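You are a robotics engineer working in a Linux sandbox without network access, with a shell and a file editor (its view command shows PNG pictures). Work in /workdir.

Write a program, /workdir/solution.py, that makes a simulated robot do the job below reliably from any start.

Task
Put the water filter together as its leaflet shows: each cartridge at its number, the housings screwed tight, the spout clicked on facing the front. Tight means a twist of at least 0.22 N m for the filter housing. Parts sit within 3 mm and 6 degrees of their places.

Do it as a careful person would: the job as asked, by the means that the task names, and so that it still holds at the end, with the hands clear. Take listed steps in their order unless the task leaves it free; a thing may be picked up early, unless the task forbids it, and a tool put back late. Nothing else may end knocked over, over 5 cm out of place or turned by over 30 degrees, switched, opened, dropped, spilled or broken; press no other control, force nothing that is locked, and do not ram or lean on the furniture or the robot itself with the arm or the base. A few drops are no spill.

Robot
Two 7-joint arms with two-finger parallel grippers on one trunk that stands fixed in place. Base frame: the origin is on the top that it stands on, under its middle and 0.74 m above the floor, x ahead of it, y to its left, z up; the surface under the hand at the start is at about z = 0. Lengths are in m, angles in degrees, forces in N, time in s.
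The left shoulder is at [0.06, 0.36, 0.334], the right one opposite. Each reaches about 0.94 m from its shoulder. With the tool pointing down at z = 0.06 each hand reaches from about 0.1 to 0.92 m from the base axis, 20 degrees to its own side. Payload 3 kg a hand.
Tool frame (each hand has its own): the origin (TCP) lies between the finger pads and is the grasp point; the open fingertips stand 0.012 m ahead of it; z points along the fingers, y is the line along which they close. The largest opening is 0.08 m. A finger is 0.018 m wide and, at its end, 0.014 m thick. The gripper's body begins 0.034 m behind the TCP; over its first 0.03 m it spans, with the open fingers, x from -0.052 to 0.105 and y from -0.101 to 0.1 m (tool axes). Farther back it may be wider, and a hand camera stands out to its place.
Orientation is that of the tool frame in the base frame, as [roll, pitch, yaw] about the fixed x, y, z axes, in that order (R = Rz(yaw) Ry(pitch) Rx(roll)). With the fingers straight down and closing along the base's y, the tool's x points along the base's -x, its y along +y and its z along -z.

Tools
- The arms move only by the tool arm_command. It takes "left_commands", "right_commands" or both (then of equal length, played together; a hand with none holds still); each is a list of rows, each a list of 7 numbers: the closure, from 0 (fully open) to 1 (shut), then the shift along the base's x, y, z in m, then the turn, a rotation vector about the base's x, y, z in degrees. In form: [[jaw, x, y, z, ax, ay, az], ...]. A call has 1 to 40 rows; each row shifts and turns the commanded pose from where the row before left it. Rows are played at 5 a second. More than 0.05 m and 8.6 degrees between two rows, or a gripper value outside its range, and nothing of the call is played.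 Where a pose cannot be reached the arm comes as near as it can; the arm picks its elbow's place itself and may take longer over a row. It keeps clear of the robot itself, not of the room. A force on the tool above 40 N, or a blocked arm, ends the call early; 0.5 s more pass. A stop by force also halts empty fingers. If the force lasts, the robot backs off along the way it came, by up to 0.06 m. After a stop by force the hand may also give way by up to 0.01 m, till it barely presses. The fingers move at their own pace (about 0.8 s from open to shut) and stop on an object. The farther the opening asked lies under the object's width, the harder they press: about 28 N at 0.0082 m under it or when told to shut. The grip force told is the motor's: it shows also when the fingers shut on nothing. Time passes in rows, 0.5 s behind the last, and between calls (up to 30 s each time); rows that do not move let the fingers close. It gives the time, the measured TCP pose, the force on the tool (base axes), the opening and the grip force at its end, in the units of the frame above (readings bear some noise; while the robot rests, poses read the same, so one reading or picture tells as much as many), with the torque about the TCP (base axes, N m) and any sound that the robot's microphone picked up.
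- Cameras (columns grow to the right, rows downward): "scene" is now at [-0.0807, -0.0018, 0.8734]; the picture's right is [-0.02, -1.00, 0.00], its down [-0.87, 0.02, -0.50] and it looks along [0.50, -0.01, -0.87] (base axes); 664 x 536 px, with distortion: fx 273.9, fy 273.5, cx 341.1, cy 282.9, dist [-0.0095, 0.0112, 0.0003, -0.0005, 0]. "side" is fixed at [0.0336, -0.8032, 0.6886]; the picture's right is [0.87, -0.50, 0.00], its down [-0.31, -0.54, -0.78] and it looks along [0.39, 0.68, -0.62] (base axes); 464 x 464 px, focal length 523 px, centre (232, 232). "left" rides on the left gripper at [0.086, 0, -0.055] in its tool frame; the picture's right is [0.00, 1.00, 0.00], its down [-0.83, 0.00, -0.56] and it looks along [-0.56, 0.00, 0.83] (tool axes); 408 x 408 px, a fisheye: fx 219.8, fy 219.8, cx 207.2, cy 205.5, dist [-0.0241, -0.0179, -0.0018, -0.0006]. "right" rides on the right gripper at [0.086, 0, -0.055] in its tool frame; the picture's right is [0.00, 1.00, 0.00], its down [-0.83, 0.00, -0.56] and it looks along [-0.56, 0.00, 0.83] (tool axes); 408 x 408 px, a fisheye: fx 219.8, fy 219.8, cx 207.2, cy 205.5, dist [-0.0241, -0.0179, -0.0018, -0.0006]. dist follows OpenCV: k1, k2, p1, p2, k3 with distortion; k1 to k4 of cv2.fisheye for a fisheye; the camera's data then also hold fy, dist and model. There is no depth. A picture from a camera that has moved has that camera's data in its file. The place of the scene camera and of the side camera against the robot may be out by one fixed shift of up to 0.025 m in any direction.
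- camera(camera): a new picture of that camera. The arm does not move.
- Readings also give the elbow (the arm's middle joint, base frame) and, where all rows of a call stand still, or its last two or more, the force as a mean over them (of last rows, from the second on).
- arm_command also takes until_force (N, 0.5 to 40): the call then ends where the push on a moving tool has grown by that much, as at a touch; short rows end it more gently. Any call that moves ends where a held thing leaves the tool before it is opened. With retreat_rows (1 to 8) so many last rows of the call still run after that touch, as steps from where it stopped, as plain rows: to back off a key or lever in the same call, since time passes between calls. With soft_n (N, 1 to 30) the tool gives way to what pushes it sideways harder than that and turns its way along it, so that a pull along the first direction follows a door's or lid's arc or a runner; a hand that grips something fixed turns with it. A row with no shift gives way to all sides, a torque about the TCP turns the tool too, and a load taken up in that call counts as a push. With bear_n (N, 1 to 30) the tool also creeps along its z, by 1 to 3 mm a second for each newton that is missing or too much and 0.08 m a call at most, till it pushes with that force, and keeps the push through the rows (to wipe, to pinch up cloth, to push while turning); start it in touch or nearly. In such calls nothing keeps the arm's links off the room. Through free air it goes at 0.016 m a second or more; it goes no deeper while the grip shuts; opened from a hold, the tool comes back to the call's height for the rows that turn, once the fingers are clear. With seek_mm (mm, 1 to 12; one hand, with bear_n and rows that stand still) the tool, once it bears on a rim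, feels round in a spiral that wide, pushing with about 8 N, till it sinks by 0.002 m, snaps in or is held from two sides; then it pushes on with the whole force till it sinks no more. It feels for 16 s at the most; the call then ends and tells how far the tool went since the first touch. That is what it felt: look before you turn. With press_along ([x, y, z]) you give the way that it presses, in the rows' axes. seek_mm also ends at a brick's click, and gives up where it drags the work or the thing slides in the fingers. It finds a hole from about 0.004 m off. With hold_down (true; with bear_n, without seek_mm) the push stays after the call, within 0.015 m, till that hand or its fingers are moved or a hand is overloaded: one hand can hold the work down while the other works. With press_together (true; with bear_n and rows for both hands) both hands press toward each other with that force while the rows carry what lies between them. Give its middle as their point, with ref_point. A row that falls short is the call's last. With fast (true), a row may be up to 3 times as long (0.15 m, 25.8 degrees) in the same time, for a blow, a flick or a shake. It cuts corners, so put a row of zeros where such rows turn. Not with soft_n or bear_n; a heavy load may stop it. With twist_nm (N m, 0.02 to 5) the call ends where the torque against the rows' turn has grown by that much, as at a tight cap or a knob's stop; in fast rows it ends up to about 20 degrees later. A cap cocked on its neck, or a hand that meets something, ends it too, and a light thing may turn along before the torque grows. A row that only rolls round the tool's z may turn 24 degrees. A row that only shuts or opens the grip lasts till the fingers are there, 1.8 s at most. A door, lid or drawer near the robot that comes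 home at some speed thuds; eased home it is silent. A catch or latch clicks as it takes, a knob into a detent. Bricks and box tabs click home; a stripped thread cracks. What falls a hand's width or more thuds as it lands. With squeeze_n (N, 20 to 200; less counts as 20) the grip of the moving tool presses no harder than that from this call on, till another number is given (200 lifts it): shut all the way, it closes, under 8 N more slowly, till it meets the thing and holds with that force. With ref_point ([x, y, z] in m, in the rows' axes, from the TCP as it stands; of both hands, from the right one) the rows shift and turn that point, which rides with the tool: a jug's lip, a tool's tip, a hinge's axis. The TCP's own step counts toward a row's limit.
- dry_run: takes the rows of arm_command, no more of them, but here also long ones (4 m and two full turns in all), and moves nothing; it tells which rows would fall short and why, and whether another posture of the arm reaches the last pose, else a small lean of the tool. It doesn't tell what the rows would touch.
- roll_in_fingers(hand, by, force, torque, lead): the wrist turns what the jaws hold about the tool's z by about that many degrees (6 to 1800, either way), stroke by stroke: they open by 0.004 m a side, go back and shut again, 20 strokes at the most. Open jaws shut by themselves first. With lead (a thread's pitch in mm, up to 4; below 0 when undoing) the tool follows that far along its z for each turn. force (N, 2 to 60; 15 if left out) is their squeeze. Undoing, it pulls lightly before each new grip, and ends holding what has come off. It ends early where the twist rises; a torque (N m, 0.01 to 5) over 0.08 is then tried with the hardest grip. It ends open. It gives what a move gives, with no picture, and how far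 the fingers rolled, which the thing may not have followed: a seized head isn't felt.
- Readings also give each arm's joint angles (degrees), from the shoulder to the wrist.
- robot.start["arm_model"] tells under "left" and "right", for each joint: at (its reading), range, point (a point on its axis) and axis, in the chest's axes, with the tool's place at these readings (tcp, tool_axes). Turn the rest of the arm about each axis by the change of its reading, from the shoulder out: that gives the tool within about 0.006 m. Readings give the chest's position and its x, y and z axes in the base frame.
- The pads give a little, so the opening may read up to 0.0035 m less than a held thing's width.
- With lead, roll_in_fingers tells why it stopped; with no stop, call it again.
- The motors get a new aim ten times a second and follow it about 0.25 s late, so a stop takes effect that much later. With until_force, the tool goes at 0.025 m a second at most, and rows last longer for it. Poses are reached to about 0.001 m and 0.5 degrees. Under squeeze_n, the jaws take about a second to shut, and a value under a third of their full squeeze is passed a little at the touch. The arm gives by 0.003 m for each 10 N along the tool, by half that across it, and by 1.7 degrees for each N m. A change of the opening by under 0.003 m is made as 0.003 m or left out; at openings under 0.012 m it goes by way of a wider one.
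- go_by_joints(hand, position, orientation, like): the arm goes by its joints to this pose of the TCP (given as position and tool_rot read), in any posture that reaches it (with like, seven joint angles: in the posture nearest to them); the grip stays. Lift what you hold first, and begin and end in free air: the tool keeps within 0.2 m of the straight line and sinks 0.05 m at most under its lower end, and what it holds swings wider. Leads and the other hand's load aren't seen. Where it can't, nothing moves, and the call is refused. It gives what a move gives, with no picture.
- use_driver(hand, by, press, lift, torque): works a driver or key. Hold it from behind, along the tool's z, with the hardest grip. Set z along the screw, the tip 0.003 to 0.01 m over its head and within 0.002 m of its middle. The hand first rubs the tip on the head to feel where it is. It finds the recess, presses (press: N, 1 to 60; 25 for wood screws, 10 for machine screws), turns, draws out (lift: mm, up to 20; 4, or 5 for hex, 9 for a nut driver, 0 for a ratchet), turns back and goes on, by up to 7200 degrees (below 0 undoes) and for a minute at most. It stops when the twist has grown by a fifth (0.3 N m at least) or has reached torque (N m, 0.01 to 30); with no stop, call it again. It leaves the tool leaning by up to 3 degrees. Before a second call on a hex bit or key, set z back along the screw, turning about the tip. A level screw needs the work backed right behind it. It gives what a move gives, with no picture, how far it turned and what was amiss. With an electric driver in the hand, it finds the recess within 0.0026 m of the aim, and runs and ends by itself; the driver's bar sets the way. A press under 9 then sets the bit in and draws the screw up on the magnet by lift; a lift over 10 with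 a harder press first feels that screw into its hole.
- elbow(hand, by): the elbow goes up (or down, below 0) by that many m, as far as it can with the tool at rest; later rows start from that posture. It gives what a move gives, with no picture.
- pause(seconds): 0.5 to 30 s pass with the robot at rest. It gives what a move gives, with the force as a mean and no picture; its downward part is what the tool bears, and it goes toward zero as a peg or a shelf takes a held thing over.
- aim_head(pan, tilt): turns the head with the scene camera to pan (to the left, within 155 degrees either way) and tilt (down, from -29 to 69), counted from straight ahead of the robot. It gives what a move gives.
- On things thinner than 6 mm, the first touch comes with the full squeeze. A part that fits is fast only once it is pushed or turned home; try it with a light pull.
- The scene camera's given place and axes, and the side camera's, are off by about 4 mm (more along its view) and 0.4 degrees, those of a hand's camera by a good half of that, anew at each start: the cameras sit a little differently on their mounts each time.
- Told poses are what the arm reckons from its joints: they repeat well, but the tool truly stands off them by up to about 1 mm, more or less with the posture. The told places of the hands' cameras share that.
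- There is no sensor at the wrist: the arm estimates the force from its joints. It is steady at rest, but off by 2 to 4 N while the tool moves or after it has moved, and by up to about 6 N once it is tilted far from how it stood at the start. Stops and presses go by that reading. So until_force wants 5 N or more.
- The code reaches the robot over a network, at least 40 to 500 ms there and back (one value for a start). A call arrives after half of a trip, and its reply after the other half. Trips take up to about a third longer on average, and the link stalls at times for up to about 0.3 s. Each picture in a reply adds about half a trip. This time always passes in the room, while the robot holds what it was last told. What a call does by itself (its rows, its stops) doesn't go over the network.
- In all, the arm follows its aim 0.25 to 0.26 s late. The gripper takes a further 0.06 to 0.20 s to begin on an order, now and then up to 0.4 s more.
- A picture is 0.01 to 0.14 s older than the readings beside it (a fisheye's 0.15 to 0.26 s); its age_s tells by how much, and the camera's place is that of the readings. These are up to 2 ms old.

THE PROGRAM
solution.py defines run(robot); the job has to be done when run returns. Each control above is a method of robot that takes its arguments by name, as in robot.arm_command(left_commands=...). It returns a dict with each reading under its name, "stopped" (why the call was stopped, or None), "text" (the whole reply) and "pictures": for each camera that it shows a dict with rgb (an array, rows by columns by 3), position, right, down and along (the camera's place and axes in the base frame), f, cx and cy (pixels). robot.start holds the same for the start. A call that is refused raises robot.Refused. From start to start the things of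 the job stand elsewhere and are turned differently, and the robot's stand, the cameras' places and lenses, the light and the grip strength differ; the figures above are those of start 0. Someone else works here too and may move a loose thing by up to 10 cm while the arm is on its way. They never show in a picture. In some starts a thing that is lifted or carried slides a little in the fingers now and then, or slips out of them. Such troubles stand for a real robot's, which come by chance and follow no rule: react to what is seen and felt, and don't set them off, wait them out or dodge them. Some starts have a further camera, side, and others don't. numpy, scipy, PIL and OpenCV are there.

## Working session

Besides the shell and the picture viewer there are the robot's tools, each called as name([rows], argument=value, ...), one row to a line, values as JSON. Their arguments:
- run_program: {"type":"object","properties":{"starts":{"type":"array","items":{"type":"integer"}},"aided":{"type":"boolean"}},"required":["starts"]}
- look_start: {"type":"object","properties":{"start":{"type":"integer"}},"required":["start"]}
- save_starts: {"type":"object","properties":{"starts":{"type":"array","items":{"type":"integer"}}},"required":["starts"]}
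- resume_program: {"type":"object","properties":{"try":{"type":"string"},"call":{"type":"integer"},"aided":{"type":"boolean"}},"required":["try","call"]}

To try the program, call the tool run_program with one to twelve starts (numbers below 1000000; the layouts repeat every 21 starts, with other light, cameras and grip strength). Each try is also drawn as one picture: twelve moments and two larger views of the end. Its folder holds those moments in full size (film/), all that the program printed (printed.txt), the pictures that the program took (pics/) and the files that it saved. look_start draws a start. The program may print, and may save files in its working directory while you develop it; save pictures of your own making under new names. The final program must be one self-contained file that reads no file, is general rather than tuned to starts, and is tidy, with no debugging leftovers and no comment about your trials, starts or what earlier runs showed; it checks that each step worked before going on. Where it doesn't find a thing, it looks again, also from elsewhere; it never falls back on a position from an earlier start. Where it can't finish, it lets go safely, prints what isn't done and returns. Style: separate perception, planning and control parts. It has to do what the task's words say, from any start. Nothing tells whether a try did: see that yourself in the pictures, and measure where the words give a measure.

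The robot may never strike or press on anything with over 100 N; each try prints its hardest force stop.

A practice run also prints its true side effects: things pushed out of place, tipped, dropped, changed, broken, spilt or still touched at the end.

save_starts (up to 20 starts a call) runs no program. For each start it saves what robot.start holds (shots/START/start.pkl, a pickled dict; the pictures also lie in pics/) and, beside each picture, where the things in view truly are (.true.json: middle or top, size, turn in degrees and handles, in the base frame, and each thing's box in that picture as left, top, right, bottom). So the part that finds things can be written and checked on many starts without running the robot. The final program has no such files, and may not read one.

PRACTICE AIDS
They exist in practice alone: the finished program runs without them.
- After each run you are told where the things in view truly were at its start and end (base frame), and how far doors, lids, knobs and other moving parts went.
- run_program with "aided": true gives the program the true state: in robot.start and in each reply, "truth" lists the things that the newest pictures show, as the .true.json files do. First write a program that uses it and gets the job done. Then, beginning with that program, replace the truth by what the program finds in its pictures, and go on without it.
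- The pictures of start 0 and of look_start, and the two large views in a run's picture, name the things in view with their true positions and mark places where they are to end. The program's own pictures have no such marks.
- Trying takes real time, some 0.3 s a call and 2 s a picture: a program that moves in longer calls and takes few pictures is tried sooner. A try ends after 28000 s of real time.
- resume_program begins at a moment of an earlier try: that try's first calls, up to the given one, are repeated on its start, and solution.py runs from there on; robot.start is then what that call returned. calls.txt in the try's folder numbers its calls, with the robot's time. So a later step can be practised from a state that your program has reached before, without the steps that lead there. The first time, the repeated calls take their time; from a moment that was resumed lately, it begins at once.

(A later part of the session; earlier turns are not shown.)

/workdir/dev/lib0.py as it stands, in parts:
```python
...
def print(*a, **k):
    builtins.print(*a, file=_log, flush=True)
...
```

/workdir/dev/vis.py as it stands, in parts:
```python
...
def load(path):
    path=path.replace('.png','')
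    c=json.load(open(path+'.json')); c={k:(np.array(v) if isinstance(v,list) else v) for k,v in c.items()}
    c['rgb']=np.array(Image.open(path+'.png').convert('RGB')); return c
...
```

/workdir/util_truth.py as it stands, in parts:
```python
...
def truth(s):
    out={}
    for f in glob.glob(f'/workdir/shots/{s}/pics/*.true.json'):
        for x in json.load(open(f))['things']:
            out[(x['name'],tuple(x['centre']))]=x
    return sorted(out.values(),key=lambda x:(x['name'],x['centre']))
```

View /workdir/v/a.png

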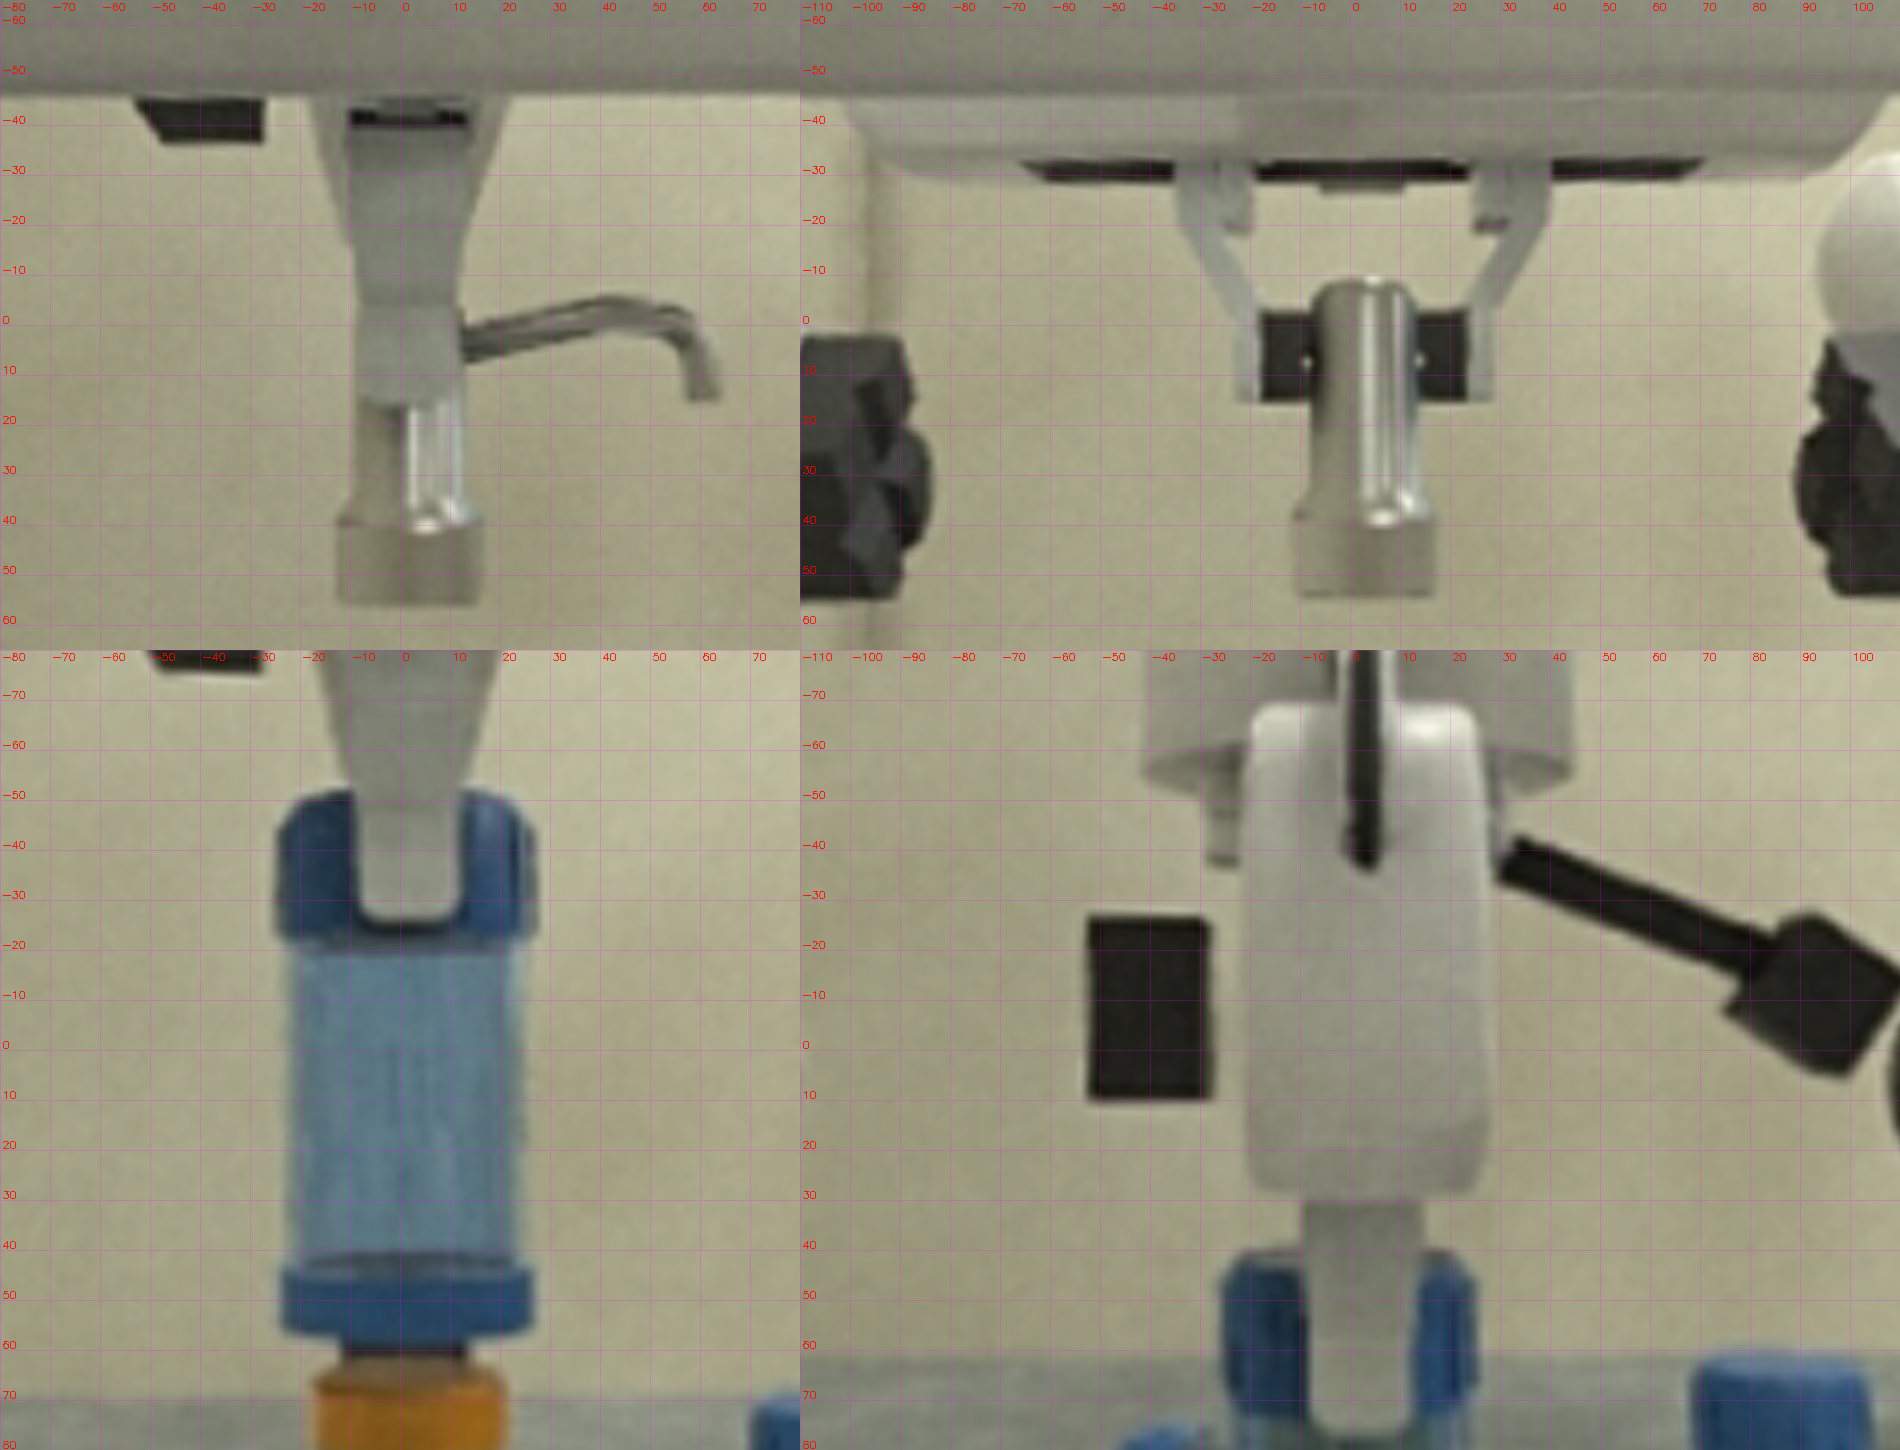

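```bash
cd /workdir && ls && ls dev runs && cat dev/lib0.py && cat dev/vis.py && cat util_truth.py last.sh
```

```text
dev
last.sh
pics
runs
shots
solution.py
start0
truth_all.txt
util_truth.py
v
dev:
e1.py
e2.py
e3.py
e4.py
e5.py
e6.py
e7.py
e8.py
lib0.py
vis.py

runs:
003_start2
004_start0
005_start0
006_start0
007_start0
008_start0
009_start0
010_start0
011_start0
012_start0
import numpy as np, pickle, time, builtins
from scipy.spatial.transform import Rotation as Rot
DOWN = np.diag([-1.0, 1.0, -1.0])
_log = open('log.txt', 'w')
def print(*a, **k):
    builtins.print(*a, file=_log, flush=True)
def rz(a): return Rot.from_euler('z', a, degrees=True).as_matrix()
def ry(a): return Rot.from_euler('y', a, degrees=True).as_matrix()
def rx(a): return Rot.from_euler('x', a, degrees=True).as_matrix()
def down(yaw=0.0, pitch=0.0): return rz(yaw) @ ry(pitch) @ DOWN
def J(w): return 1 - w / 0.08
def extra(rep):
    return {k: v for k, v in rep.items() if not k.startswith(('stop', 'left_', 'right_', 'chest', 'head', 'left j', 'right j')) and k not in ('text', 'truth', 'pictures', 'time_s', 'arm_model') and v is not None}
class Bot:
    def __init__(s, robot):
        s.r = robot; s.last = robot.start; s.truth = robot.start.get('truth')
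        s.jaw = {h: max(0, 1 - s.last[h + '_finger_gap'] / 0.08) for h in ('left', 'right')}
        s.aim = {h: s.pose(h) for h in ('left', 'right')}
    def take(s, rep, show=False):
        s.last = rep
        if rep.get('truth'): s.truth = rep['truth']
        if show: print(rep['text'])
        elif extra(rep) or rep['stopped']: print('  >>', rep['stopped'] or '', extra(rep))
        return rep
    def pose(s, h):
        return np.array(s.last[h + '_position']), Rot.from_euler('xyz', s.last[h + '_tool_rot'], degrees=True).as_matrix()
    def sync(s, h): s.aim[h] = s.pose(h)
    def st(s, h, tag=''):
        r = s.last
        print(tag, h[0], r[h + '_position'], r[h + '_tool_rot'], 'F', r[h + '_ft_force'], 'M', r[h + '_moment'], 'gap', r[h + '_finger_gap'], r[h + '_grip_force'], 't', r['time_s'])
    def cmd(s, h, rows, show=False, **k):
        rows = [[float(v) for v in r] for r in rows]
        s.jaw[h] = rows[-1][0]
        rep = s.take(s.r.arm_command(**{h + '_commands': rows}, **k), show)
        p, R = s.aim[h]
        for r in rows: p = p + r[1:4]; R = Rot.from_rotvec(r[4:7], degrees=True).as_matrix() @ R
        s.aim[h] = (p, R)
        if rep['stopped'] or 'bear_n' in k or 'soft_n' in k: s.sync(h)
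        return rep
    def move(s, h, p=None, R=None, jaw=None, step=0.04, turn=8.0, show=False, fine=0, quiet=False, **k):
        if np.linalg.norm(s.aim[h][0] - s.pose(h)[0]) > 0.0015 and np.linalg.norm(s.last[h + '_ft_force']) < 4: s.sync(h)
        p0, R0 = s.aim[h]
        p = p0 if p is None else np.array(p, float); R = R0 if R is None else R
        d = p - p0; w = Rot.from_matrix(R @ R0.T).as_rotvec(degrees=True)
        n = int(max(1, np.ceil(np.linalg.norm(d) / step), np.ceil(np.linalg.norm(w) / turn)))
        rows = [[s.jaw[h] if jaw is None else jaw, *(d / n), *(w / n)]] * n
        for i in range(0, len(rows), 40):
            rep = s.cmd(h, rows[i:i + 40], show, **k)
            if rep['stopped']: break
        for i in range(fine):
            p1, R1 = s.pose(h)
            e = p - p1; w = Rot.from_matrix(R @ R1.T).as_rotvec(degrees=True)
            if np.linalg.norm(e) < 0.0005: break
            rep = s.cmd(h, [[s.jaw[h], *(e * 0.7), *(w * 0.5)]])
        if not quiet: s.st(h)
        return rep
    def rel(s, h, d, **k): return s.move(h, s.aim[h][0] + d, **k)
    def grip(s, h, jaw, show=False, **k):
        rep = s.cmd(h, [[jaw, 0, 0, 0, 0, 0, 0]], show, **k); s.st(h, 'grip')
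        return rep
    def cam(s, c, show=False):
        rep = s.r.camera(camera=c)
        if rep.get('truth'): s.truth = rep['truth']
        return rep['pictures'][c]
    def T(s, name, near=None):
        t = [x for x in s.truth if name in x['name']]
        if near is not None: t = sorted(t, key=lambda x: np.linalg.norm(np.array(x['centre'])[:len(near)] - near))[:1]
        return t
    def show(s, name, near=None):
        print('   truth', [(x['name'][:9], x['centre'], x['yaw'], x['tilt'], x['foot_top_z']) for x in s.T(name, near)])
import json, numpy as np, cv2
from PIL import Image
def load(path):
    path=path.replace('.png','')
    c=json.load(open(path+'.json')); c={k:(np.array(v) if isinstance(v,list) else v) for k,v in c.items()}
    c['rgb']=np.array(Image.open(path+'.png').convert('RGB')); return c
def project(c,P):
    P=np.asarray(P,float); d=P-c['position']
    x,y,z=d@c['right'],d@c['down'],d@c['along']
    if c.get('model')=='fisheye':
        r=np.hypot(x,y)+1e-12; t=np.arctan2(r,z); k=c['dist']; t2=t*t
        td=t*(1+t2*(k[0]+t2*(k[1]+t2*(k[2]+t2*k[3]))))
        u,v=x/r*td,y/r*td
    else:
        u,v=x/z,y/z
        if 'dist' in c:
            k1,k2,p1,p2,k3=c['dist']; r2=u*u+v*v; g=1+r2*(k1+r2*(k2+r2*k3))
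            u,v=u*g+2*p1*u*v+p2*(r2+2*u*u), v*g+p1*(r2+2*v*v)+2*p2*u*v
    return np.stack([c['cx']+c['f']*u,c['cy']+c.get('fy',c['f'])*v],-1)
def plane(c,o,a,b,na,nb,res):
    i,j=np.meshgrid(np.arange(na)-na/2,np.arange(nb)-nb/2)
    P=np.asarray(o)+i[...,None]*res*np.asarray(a)+j[...,None]*res*np.asarray(b)
    uv=project(c,P).astype(np.float32)
    return cv2.remap(c['rgb'],uv[...,0],uv[...,1],cv2.INTER_CUBIC)
def sheet(paths,out,cols=3,scale=1.5,crop=None,flip=False):
    ims=[]
    for p in paths:
        im=np.array(Image.open(p).convert('RGB')) if isinstance(p,str) else p
        if crop: im=im[crop[1]:crop[3],crop[0]:crop[2]]
        if flip: im=im[::-1,::-1]
        im=cv2.resize(im,None,fx=scale,fy=scale,interpolation=cv2.INTER_CUBIC)
        if isinstance(p,str): cv2.putText(im,p.split('/')[-1][:-4],(4,14),0,0.5,(255,255,0),1)
        ims.append(im)
    h=max(i.shape[0] for i in ims); w=max(i.shape[1] for i in ims)
    rows=(len(ims)+cols-1)//cols
    W=np.zeros((h*rows,w*min(cols,len(ims)),3),np.uint8)
    for k,im in enumerate(ims): W[k//cols*h:k//cols*h+im.shape[0],k%cols*w:k%cols*w+im.shape[1]]=im
    Image.fromarray(W).save(out)
def ray(c,uv):
    uv=np.asarray(uv,float); u=(uv[...,0]-c['cx'])/c['f']; v=(uv[...,1]-c['cy'])/c.get('fy',c['f'])
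    if c.get('model')=='fisheye':
        td=np.hypot(u,v)+1e-12; t=td.copy(); k=c['dist']
        for _ in range(10):
            t2=t*t; t=td/(1+t2*(k[0]+t2*(k[1]+t2*(k[2]+t2*k[3]))))
        x,y,z=u/td*np.sin(t),v/td*np.sin(t),np.cos(t)
    else: x,y,z=u,v,np.ones_like(u)
    d=x[...,None]*c['right']+y[...,None]*c['down']+z[...,None]*c['along']
    return d/np.linalg.norm(d,axis=-1,keepdims=True)
def top(c,x,y,z,w,h,res,grid=0.01):
    im=plane(c,[x,y,z],[0,-1,0],[-1,0,0],int(w/res),int(h/res),res).copy()
    if grid:
        H,W=im.shape[:2]; ov=im.copy()
        for gy in np.arange(np.ceil((y-w/2)/grid),(y+w/2)/grid)*grid:
            i=int(round((y-gy)/res+W/2)); cv2.line(ov,(i,0),(i,H),(255,0,255),1); cv2.putText(im,'%d'%round(gy*1000),(i+2,10),0,0.35,(255,0,0),1)
        for gx in np.arange(np.ceil((x-h/2)/grid),(x+h/2)/grid)*grid:
            j=int(round((x-gx)/res+H/2)); cv2.line(ov,(0,j),(W,j),(255,0,255),1); cv2.putText(im,'%d'%round(gx*1000),(2,j-2),0,0.35,(255,0,0),1)
        im=cv2.addWeighted(im,0.75,ov,0.25,0)
    return im
def circ(x,y,z,r,n=72):
    a=np.linspace(0,2*np.pi,n+1); return np.c_[x+r*np.cos(a),y+r*np.sin(a),np.full(n+1,z)]
def overlay(c,curves,centre,half=60,scale=6,flip=True):
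    u,v=project(c,np.array(centre,float))
    M=np.array([[scale,0,-(u-half)*scale],[0,scale,-(v-half)*scale]])
    im=cv2.warpAffine(c['rgb'],M,(int(2*half*scale),)*2,flags=cv2.INTER_CUBIC)
    cols=[(255,0,0),(0,255,0),(0,128,255),(255,255,0),(255,0,255),(0,255,255)]
    for k,P in enumerate(curves):
        q=project(c,P)*scale+M[:,2]
        for p in q: cv2.circle(im,(int(round(p[0])),int(round(p[1]))),1,cols[k%6],-1)
    return im[::-1,::-1].copy() if flip else im
def gridded(c,o,a,b,wa,wb,res,grid=0.01):
    im=plane(c,o,a,b,int(wa/res),int(wb/res),res).copy(); H,W=im.shape[:2]; ov=im.copy()
    for g in np.arange(-int(wa/2/grid),int(wa/2/grid)+1)*grid:
        i=int(round(g/res+W/2)); cv2.line(ov,(i,0),(i,H),(255,0,255),1); cv2.putText(im,'%d'%round(g*1000),(i+2,10),0,0.35,(255,0,0),1)
    for g in np.arange(-int(wb/2/grid),int(wb/2/grid)+1)*grid:
        j=int(round(g/res+H/2)); cv2.line(ov,(0,j),(W,j),(255,0,255),1); cv2.putText(im,'%d'%round(g*1000),(2,j-2),0,0.35,(255,0,0),1)
    return cv2.addWeighted(im,0.8,ov,0.2,0)
import json,glob
def truth(s):
    out={}
    for f in glob.glob(f'/workdir/shots/{s}/pics/*.true.json'):
        for x in json.load(open(f))['things']:
            out[(x['name'],tuple(x['centre']))]=x
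    return sorted(out.values(),key=lambda x:(x['name'],x['centre']))
ls -d /workdir/runs/*/ | sort | tail -${1:-1}
```

```bash
cd /workdir && python3 -c "
import pickle
s=pickle.load(open('shots/0/start.pkl','rb'))
print(s.keys())
import pprint
pprint.pprint(s['arm_model'],width=200)
for k,v in s['pictures'].items():
    print(k,{a:(b if a!='rgb' else b.shape) for a,b in v.items()})
print(s['text'][:3000])
"; cat dev/e8.py; cat shots/0/pics/000_scene.true.json | head -80
```

```text
dict_keys(['stopped', 'text', 'time_s', 'left_position', 'left_tool_rot', 'left_ft_force', 'left_moment', 'left_finger_gap', 'left_grip_force', 'left_joint angles', 'left_elbow', 'right_position', 'right_tool_rot', 'right_ft_force', 'right_moment', 'right_finger_gap', 'right_grip_force', 'right_joint angles', 'right_elbow', 'chest position', 'chest axes', 'head pan, tilt', 'pictures', 'arm_model'])
{'left': {'at': [11.09, 0.02, 4.86, 123.4, 0.0, 56.6, 15.95],
          'axis': [[0.0, 0.0, -1.0], [0.1923, 0.9813, 0.0], [-0.0003, 0.0001, -1.0], [0.2748, 0.9615, 0.0], [-0.8026, 0.2294, 0.5507], [0.2749, 0.9615, 0.0], [0.0002, -0.0001, 1.0]],
          'point': [[0.06, 0.36, 0.0], [0.06, 0.36, 0.0], [0.0601, 0.36, 0.316], [0.1394, 0.3373, 0.316], [0.4913, 0.2367, 0.1734], [0.4913, 0.2367, 0.1734], [0.5759, 0.2125, 0.0664]],
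          'range': [[-164.0, 164.0], [-99.0, 99.0], [-164.0, 164.0], [6.0, 174.0], [-164.0, 164.0], [-33.0, 179.0], [-209.0, 119.0]],
          'slides': [False, False, False, False, False, False, False],
          'tcp': [0.5759, 0.2126, -0.0336],
          'tool_axes': [[-1.0, 0.0001, 0.0002], [0.0001, 1.0, 0.0001], [-0.0002, 0.0001, -1.0]]},
 'right': {'at': [10.97, 1.64, 5.07, 128.61, -0.2, 49.76, 16.17],
           'axis': [[0.0, 0.0, 1.0], [-0.1903, 0.9817, 0.0], [0.0281, 0.0054, 0.9996], [-0.2763, 0.9611, 0.0025], [0.7332, 0.2125, -0.646], [-0.2784, 0.9605, -0.0002], [0.0001, -0.0001, -1.0]],
           'point': [[0.06, -0.36, 0.0], [0.06, -0.36, 0.0], [0.0689, -0.3583, 0.3159], [0.1481, -0.3355, 0.3136], [0.4809, -0.2393, 0.1285], [0.4809, -0.2393, 0.1285], [0.5655, -0.2148, 0.0215]],
           'range': [[-164.0, 164.0], [-99.0, 99.0], [-164.0, 164.0], [6.0, 174.0], [-164.0, 164.0], [-33.0, 179.0], [-209.0, 119.0]],
           'slides': [False, False, False, False, False, False, False],
           'tcp': [0.5655, -0.2149, -0.0785],
           'tool_axes': [[-1.0, 0.0, -0.0001], [0.0, 1.0, -0.0001], [0.0001, -0.0001, -1.0]]}}
scene {'position': array([-0.0807, -0.0018,  0.8734]), 'right': array([-0.0221, -0.9998,  0.    ]), 'down': array([-0.8684,  0.0192, -0.4954]), 'along': array([ 0.4953, -0.0109, -0.8687]), 'f': 273.9, 'cx': 341.1, 'cy': 282.9, 'fy': 273.5, 'dist': array([-0.0095,  0.0112,  0.0003, -0.0005,  0.    ]), 'model': 'radial', 'age_s': 0.048, 'rgb': (536, 664, 3)}
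right {'position': array([ 0.4801, -0.2149,  0.3108]), 'right': array([ 3.0e-04,  1.0e+00, -1.4e-03]), 'down': array([8.276e-01, 6.000e-04, 5.613e-01]), 'along': array([ 0.5613, -0.0013, -0.8276]), 'f': 219.8, 'cx': 207.2, 'cy': 205.5, 'fy': 219.8, 'dist': array([-0.0241, -0.0179, -0.0018, -0.0006]), 'model': 'fisheye', 'age_s': 0.211, 'rgb': (408, 408, 3)}
left {'position': array([0.4898, 0.2126, 0.3546]), 'right': array([ 3.e-04,  1.e+00, -1.e-03]), 'down': array([8.278e-01, 4.000e-04, 5.609e-01]), 'along': array([ 0.5609, -0.0009, -0.8279]), 'f': 219.8, 'cx': 207.2, 'cy': 205.5, 'fy': 219.8, 'dist': array([-0.0241, -0.0179, -0.0018, -0.0006]), 'model': 'fisheye', 'age_s': 0.256, 'rgb': (408, 408, 3)}
side {'position': array([ 0.0336, -0.8032,  0.6886]), 'right': array([ 0.8667, -0.4988,  0.    ]), 'down': array([-0.3112, -0.5408, -0.7814]), 'along': array([ 0.3898,  0.6773, -0.624 ]), 'f': 522.6, 'cx': 232.0, 'cy': 232.0, 'age_s': 0.091, 'rgb': (464, 464, 3)}
time_s: 0.0
left_position: [0.5758, 0.2124, 0.3002]
left_tool_rot: [-180.0, 0.0, -180.0]
left_ft_force: [0.0, 0.0, 0.0]
left_moment: [0.0, 0.0, 0.0]
left_finger_gap: 0.0801
left_grip_force: 0.1
left_joint angles: [11.1, 0.0, 4.9, 123.4, 0.0, 56.6, 16.0]
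left_elbow: [0.1391, 0.3372, 0.6502]
right_position: [0.5654, -0.2149, 0.2555]
right_tool_rot: [-180.0, 0.0, -180.0]
right_ft_force: [0.0, 0.0, 0.0]
right_moment: [0.0, 0.0, 0.0]
right_finger_gap: 0.0801
right_grip_force: 0.0
right_joint angles: [11.0, 1.6, 5.1, 128.6, -0.2, 49.8, 16.2]
right_elbow: [0.1482, -0.3349, 0.648]
chest position: [-0.0001, 0.0001, 0.3339]
chest axes: [[1.0, 0.0, 0.0], [0.0, 1.0, 0.0], [0.0, 0.0, 1.0]]
head pan, tilt: [-1.3, 60.3]
def run(robot):
    b = Bot(robot); L = 'left'; R = 'right'
    NY = [0.0115, -0.0785, -0.1685]
    p0 = b.pose(R)[0]
    b.move(R, R=down(90), turn=8.5, quiet=True)
    done = False
    for k in range(4):
        b.grip(R, 1.0, squeeze_n=200)
        for j in range(4):
            rep = b.cmd(R, [[1, 0, 0, -0.003 * 15 / 360, 0, 0, -15]] * 3, twist_nm=0.45); b.st(R)
            if rep['stopped']: done = True; break
        b.cam(R); b.show('housing', [0.37, NY[1]]); b.show('base')
        if done: break
        b.grip(R, J(0.066))
        b.cmd(R, [[J(0.066), 0, 0, 0, 0, 0, 22.5]] * 8)
    for j in range(6):
        rep = b.cmd(R, [[1, 0, 0, 0, 0, 0, -2]] * 2 + [[1, 0, 0, 0, 0, 0, 0]] * 2); b.st(R); b.show('base')
        if abs(rep['right_moment'][2]) > 0.9: break
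    b.cam(R); b.show('housing', [0.37, NY[1]]); b.show('base')
    b.grip(R, J(0.066)); b.cam(R); b.show('housing', [0.37, NY[1]]); b.show('base'); b.show('ring')
    b.rel(R, [0, 0, 0.1], quiet=True)
    b.move(R, [0.4, -0.2, 0.25], down(0), quiet=True)
    b.move(L, [0.42, 0.14, 0.25], down(-90, -35), quiet=True)
    # spout: fingers close across the tube
    ax = np.array([0.5258, -0.0674])
    b.move(R, [*ax, 0.25], down(-36), jaw=J(0.05), quiet=True)
    b.move(R, [*ax, 0.10], quiet=True); b.cam(R)
    b.move(R, [*ax, 0.05], step=0.01, fine=2); b.cam(R)
    b.grip(R, 1.0); b.move(R, [*ax, 0.25], quiet=True); b.cam(R); b.show('spout')
    b.move(R, [0.40, -0.05, 0.27], down(90), quiet=True); b.move(L, [0.40, 0.10, 0.25], quiet=True); b.cam(L)
    b.move(R, [0.40, -0.05, 0.27], down(0), quiet=True); b.cam(L)
    b.move(R, [0.40, -0.07, 0.27], rx(50) @ down(0), quiet=True); b.cam(L); b.show('spout')
{"time_s": 0.0, "things": [{"name": "sealing ring", "centre": [0.368, 0.168, 0.021], "size": [0.052, 0.052, 0.005], "yaw": -93.0, "tilt": 0, "foot_top_z": [0.018, 0.023], "box": [282, 285, 297, 299]}, {"name": "sediment cartridge", "centre": [0.362, 0.303, 0.048], "size": [0.034, 0.034, 0.095], "yaw": -61.0, "tilt": 0, "foot_top_z": [0.0, 0.095], "box": [238, 280, 256, 302]}, {"name": "end cap", "centre": [0.375, -0.506, 0.007], "size": [0.04, 0.04, 0.014], "yaw": 13.0, "tilt": 0, "foot_top_z": [0.0, 0.014], "box": [473, 282, 486, 293]}, {"name": "sealing ring", "centre": [0.44, 0.164, 0.021], "size": [0.052, 0.052, 0.005], "yaw": -93.0, "tilt": 0, "foot_top_z": [0.018, 0.023], "box": [284, 269, 299, 281]}, {"name": "carbon cartridge", "centre": [0.291, 0.143, 0.048], "size": [0.034, 0.034, 0.095], "yaw": -48.0, "tilt": 0, "foot_top_z": [0.0, 0.095], "box": [286, 298, 300,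 319]}, {"name": "end cap", "centre": [0.478, -0.432, 0.007], "size": [0.04, 0.04, 0.014], "yaw": 24.0, "tilt": 0, "foot_top_z": [0.0, 0.014], "box": [447, 258, 459, 269]}, {"name": "sealing ring", "centre": [0.512, 0.159, 0.021], "size": [0.052, 0.052, 0.005], "yaw": -93.0, "tilt": 0, "foot_top_z": [0.018, 0.023], "box": [287, 252, 301, 264]}, {"name": "block cartridge", "centre": [0.492, 0.348, 0.048], "size": [0.034, 0.034, 0.095], "yaw": 77.0, "tilt": 0, "foot_top_z": [0.0, 0.095], "box": [231, 248, 249, 271]}, {"name": "end cap", "centre": [0.236, -0.396, 0.007], "size": [0.04, 0.04, 0.014], "yaw": -145.0, "tilt": 0, "foot_top_z": [0.0, 0.014], "box": [452, 318, 466, 331]}, {"name": "filter housing", "centre": [0.242, -0.228, 0.052], "size": [0.053, 0.053, 0.104], "yaw": -92.0, "tilt": 0, "foot_top_z": [0.0, 0.104], "box": [399, 306, 422, 333]}, {"name": "filter housing", "centre": [0.409, -0.342, 0.026], "size": [0.053, 0.053, 0.104], "yaw": -133.0, "tilt": 90, "foot_top_z": [-0.004, 0.056], "box": [419, 263, 448, 293]}, {"name": "filter housing", "centre": [0.53, -0.291, 0.052], "size": [0.053, 0.053, 0.104], "yaw": -93.0, "tilt": 0, "foot_top_z": [0.0, 0.104], "box": [406, 232, 426, 260]}, {"name": "filter spout", "centre": [0.506, -0.053, 0.031], "size": [0.03, 0.079, 0.063], "yaw": -126.0, "tilt": 0, "foot_top_z": [0.0, 0.063], "box": [344, 245, 358, 263]}, {"name": "filter leaflet", "centre": [0.695, -0.046, 0.133], "size": [0.42, 0.193, 0.265], "yaw": -92.0, "tilt": 0, "foot_top_z": [0.0, 0.265], "box": [289, 158, 406, 241]}, {"name": "seal rest", "centre": [0.44, 0.164, 0.009], "size": [0.07, 0.21, 0.018], "yaw": -93.0, "tilt": 0, "foot_top_z": [0.0, 0.018], "box": [278, 252, 305, 303]}, {"name": "water filter base", "centre": [0.37, -0.093, 0.03], "size": [0.334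, 0.11, 0.06], "yaw": -90.0, "tilt": 0, "foot_top_z": [0.0, 0.06], "box": [316, 273, 415, 307]}]}
```

View /workdir/start0/pics/000_scene.png

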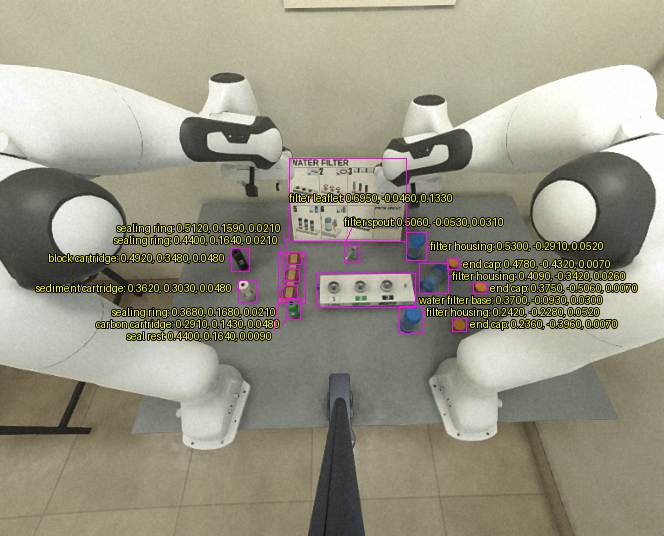

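```bash
cd /workdir && python3 -c "
from util_truth import truth
for s in range(21):
    t=truth(s)
    print(s,' | '.join('%s %d,%d%s'%(x['name'].split()[-1][:4] if 'cartridge' not in x['name'] else x['name'][:3], x['centre'][0]*1000,x['centre'][1]*1000, (' L%d'%x['yaw'] if x['tilt']>30 else (' y%d'%x['yaw'] if 'spout' in x['name'] or 'rest' in x['name'] else ''))) for x in t if 'ring' not in x['name']))
"
```

```text
0 blo 492,348 | car 291,143 | cap 236,-396 | cap 375,-506 | cap 478,-432 | hous 242,-228 | hous 409,-342 L-133 | hous 530,-291 | leaf 695,-46 | spou 506,-53 y-126 | rest 440,164 y-93 | sed 362,303 | base 370,-93
1 blo 328,419 | car 221,409 | cap 205,-322 | cap 392,-191 | cap 532,-186 | hous 191,-110 L-18 | hous 315,-122 | hous 562,-51 | leaf 638,230 | spou 452,36 L-83 | rest 377,334 y-90 | sed 482,476 | base 320,107
2 blo 410,416 | car 253,353 | cap 83,-119 | cap 154,-118 | cap 263,-360 | hous 241,-272 | hous 341,-215 L109 | hous 439,-156 | leaf 600,4 | spou 409,-36 L145 | rest 256,245 y-101 | sed 474,326
3 blo 288,446 | car 302,325 | cap 44,-223 | cap 123,-110 | cap 400,-336 | hous 227,-272 L55 | hous 346,-267 | hous 448,-231 L-147 | leaf 578,90 | spou 403,-76 y172 | rest 341,231 y-93 | sed 413,331
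4 blo 365,357 | car 181,282 | cap 228,-319 | cap 446,-358 | cap 539,-387 | hous 201,-185 | hous 308,-313 | hous 439,-209 L94 | leaf 618,85 | spou 462,-2 y-172 | rest 377,195 y-98 | sed 327,286 | base 320,-43
5 blo 332,479 | car 236,307 | cap 187,-227 | cap 218,-506 | cap 241,-348 | hous 299,-277 | hous 387,-263 | hous 518,-205 L15 | leaf 641,67 | spou 485,-110 y-143 | rest 399,198 y-91 | sed 413,285
6 blo 349,391 | car 234,316 | cap 415,-380 | cap 498,-352 | cap 635,-157 | hous 232,-232 | hous 365,-285 | hous 461,-212 L92 | leaf 649,100 | spou 467,-44 L158 | rest 420,240 y-85 | sed 427,334 | base 320,7
7 blo 214,582 | car 185,289 | cap 107,-231 | cap 193,-401 | cap 541,-142 | hous 218,-206 L134 | hous 345,-167 | hous 459,-160 | leaf 592,185 | spou 427,91 y-167 | rest 346,293 y-82 | sed 395,422 | base 270,57
8 blo 320,466 | car 178,238 | cap 131,-156 | cap 241,-408 | cap 335,-478 | hous 234,-308 L-45 | hous 336,-278 | hous 454,-227 | leaf 610,48 | spou 409,-97 y169 | rest 366,194 y-96 | sed 295,300 | base 270,-43
9 blo 307,396 | car 299,299 | cap 175,-290 | cap 285,-307 | cap 448,-440 | hous 226,-214 | hous 438,-265 | hous 557,-246 L124 | leaf 690,113 | spou 518,24 y-170 | rest 440,234 y-89 | sed 471,339 | base 370,7
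10 blo 343,533 | car 216,278 | cap 180,-111 | cap 382,-350 | cap 547,-281 | hous 273,-164 | hous 383,-195 L-112 | hous 468,-60 | leaf 655,107 | spou 451,44 y-147 | rest 385,280 y-89 | sed 337,412 | base 320,57
11 blo 384,492 | car 350,391 | cap 115,-242 | cap 259,-70 | cap 350,-350 | hous 354,-225 | hous 492,-257 | hous 562,-164 L-177 | leaf 687,154 | spou 479,-16 y-158 | rest 422,242 y-82 | sed 465,364 | base 370,7
12 blo 270,330 | car 244,230 | cap 170,-169 | cap 266,-332 | cap 434,-373 | hous 303,-214 L-20 | hous 405,-241 | hous 524,-211 | leaf 617,98 | spou 445,-72 L1 | rest 396,239 y-90 | sed 343,408 | base 320,7
13 blo 227,494 | car 195,262 | cap 152,-161 | cap 164,-258 | cap 317,-374 | hous 244,-233 | hous 330,-240 | hous 478,-170 | leaf 596,130 | spou 394,-61 y-155 | rest 352,252 y-91 | sed 285,328 | base 270,7
14 blo 421,372 | car 293,273 | cap 224,-238 | cap 523,-281 | cap 621,-109 | hous 343,-190 L172 | hous 454,-195 | hous 534,-164 | leaf 668,202 | spou 485,-2 y-149 | rest 446,275 y-90 | sed 502,405 | base 370,57
15 blo 186,475 | car 286,328 | cap 161,-266 | cap 314,-400 | cap 428,-343 | hous 235,-254 | hous 327,-250 L-147 | hous 397,-106 L72 | leaf 571,165 | spou 385,34 y174 | sed 377,311 | base 270,7
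16 blo 370,375 | car 322,253 | cap 169,-202 | cap 207,-392 | cap 524,-514 | hous 305,-331 | hous 393,-358 L-91 | hous 572,-237 | leaf 651,68 | spou 488,-79 y-147 | rest 381,131 y-89 | sed 471,213
17 blo 379,435 | car 231,328 | cap 102,-72 | cap 173,-182 | cap 347,-408 | hous 258,-214 L-141 | hous 344,-225 | hous 466,-245 L-56 | leaf 583,101 | spou 409,-5 y-163 | rest 333,242 y-87 | sed 316,374 | base 270,7
18 blo 376,403 | car 238,343 | cap 235,-228 | cap 356,-404 | cap 479,-306 | hous 354,-219 | hous 445,-219 | hous 559,-224 | leaf 679,102 | spou 465,-101 y-173 | rest 433,231 y-91 | sed 366,323 | base 370,7
19 blo 522,506 | car 209,402 | cap 232,-244 | cap 429,-379 | cap 497,-204 | hous 157,-78 | hous 353,-214 | hous 442,-48 | leaf 653,215 | spou 485,75 y-135 | rest 371,296 y-97 | sed 402,435 | base 320,57
20 blo 288,430 | car 166,204 | cap 97,-42 | cap 258,-478 | cap 342,-321 | hous 204,-268 | hous 344,-210 L162 | hous 441,-221 | leaf 600,89 | spou 406,-50 y-126 | rest 319,247 y-92 | sed 368,379 | base 270,7
```

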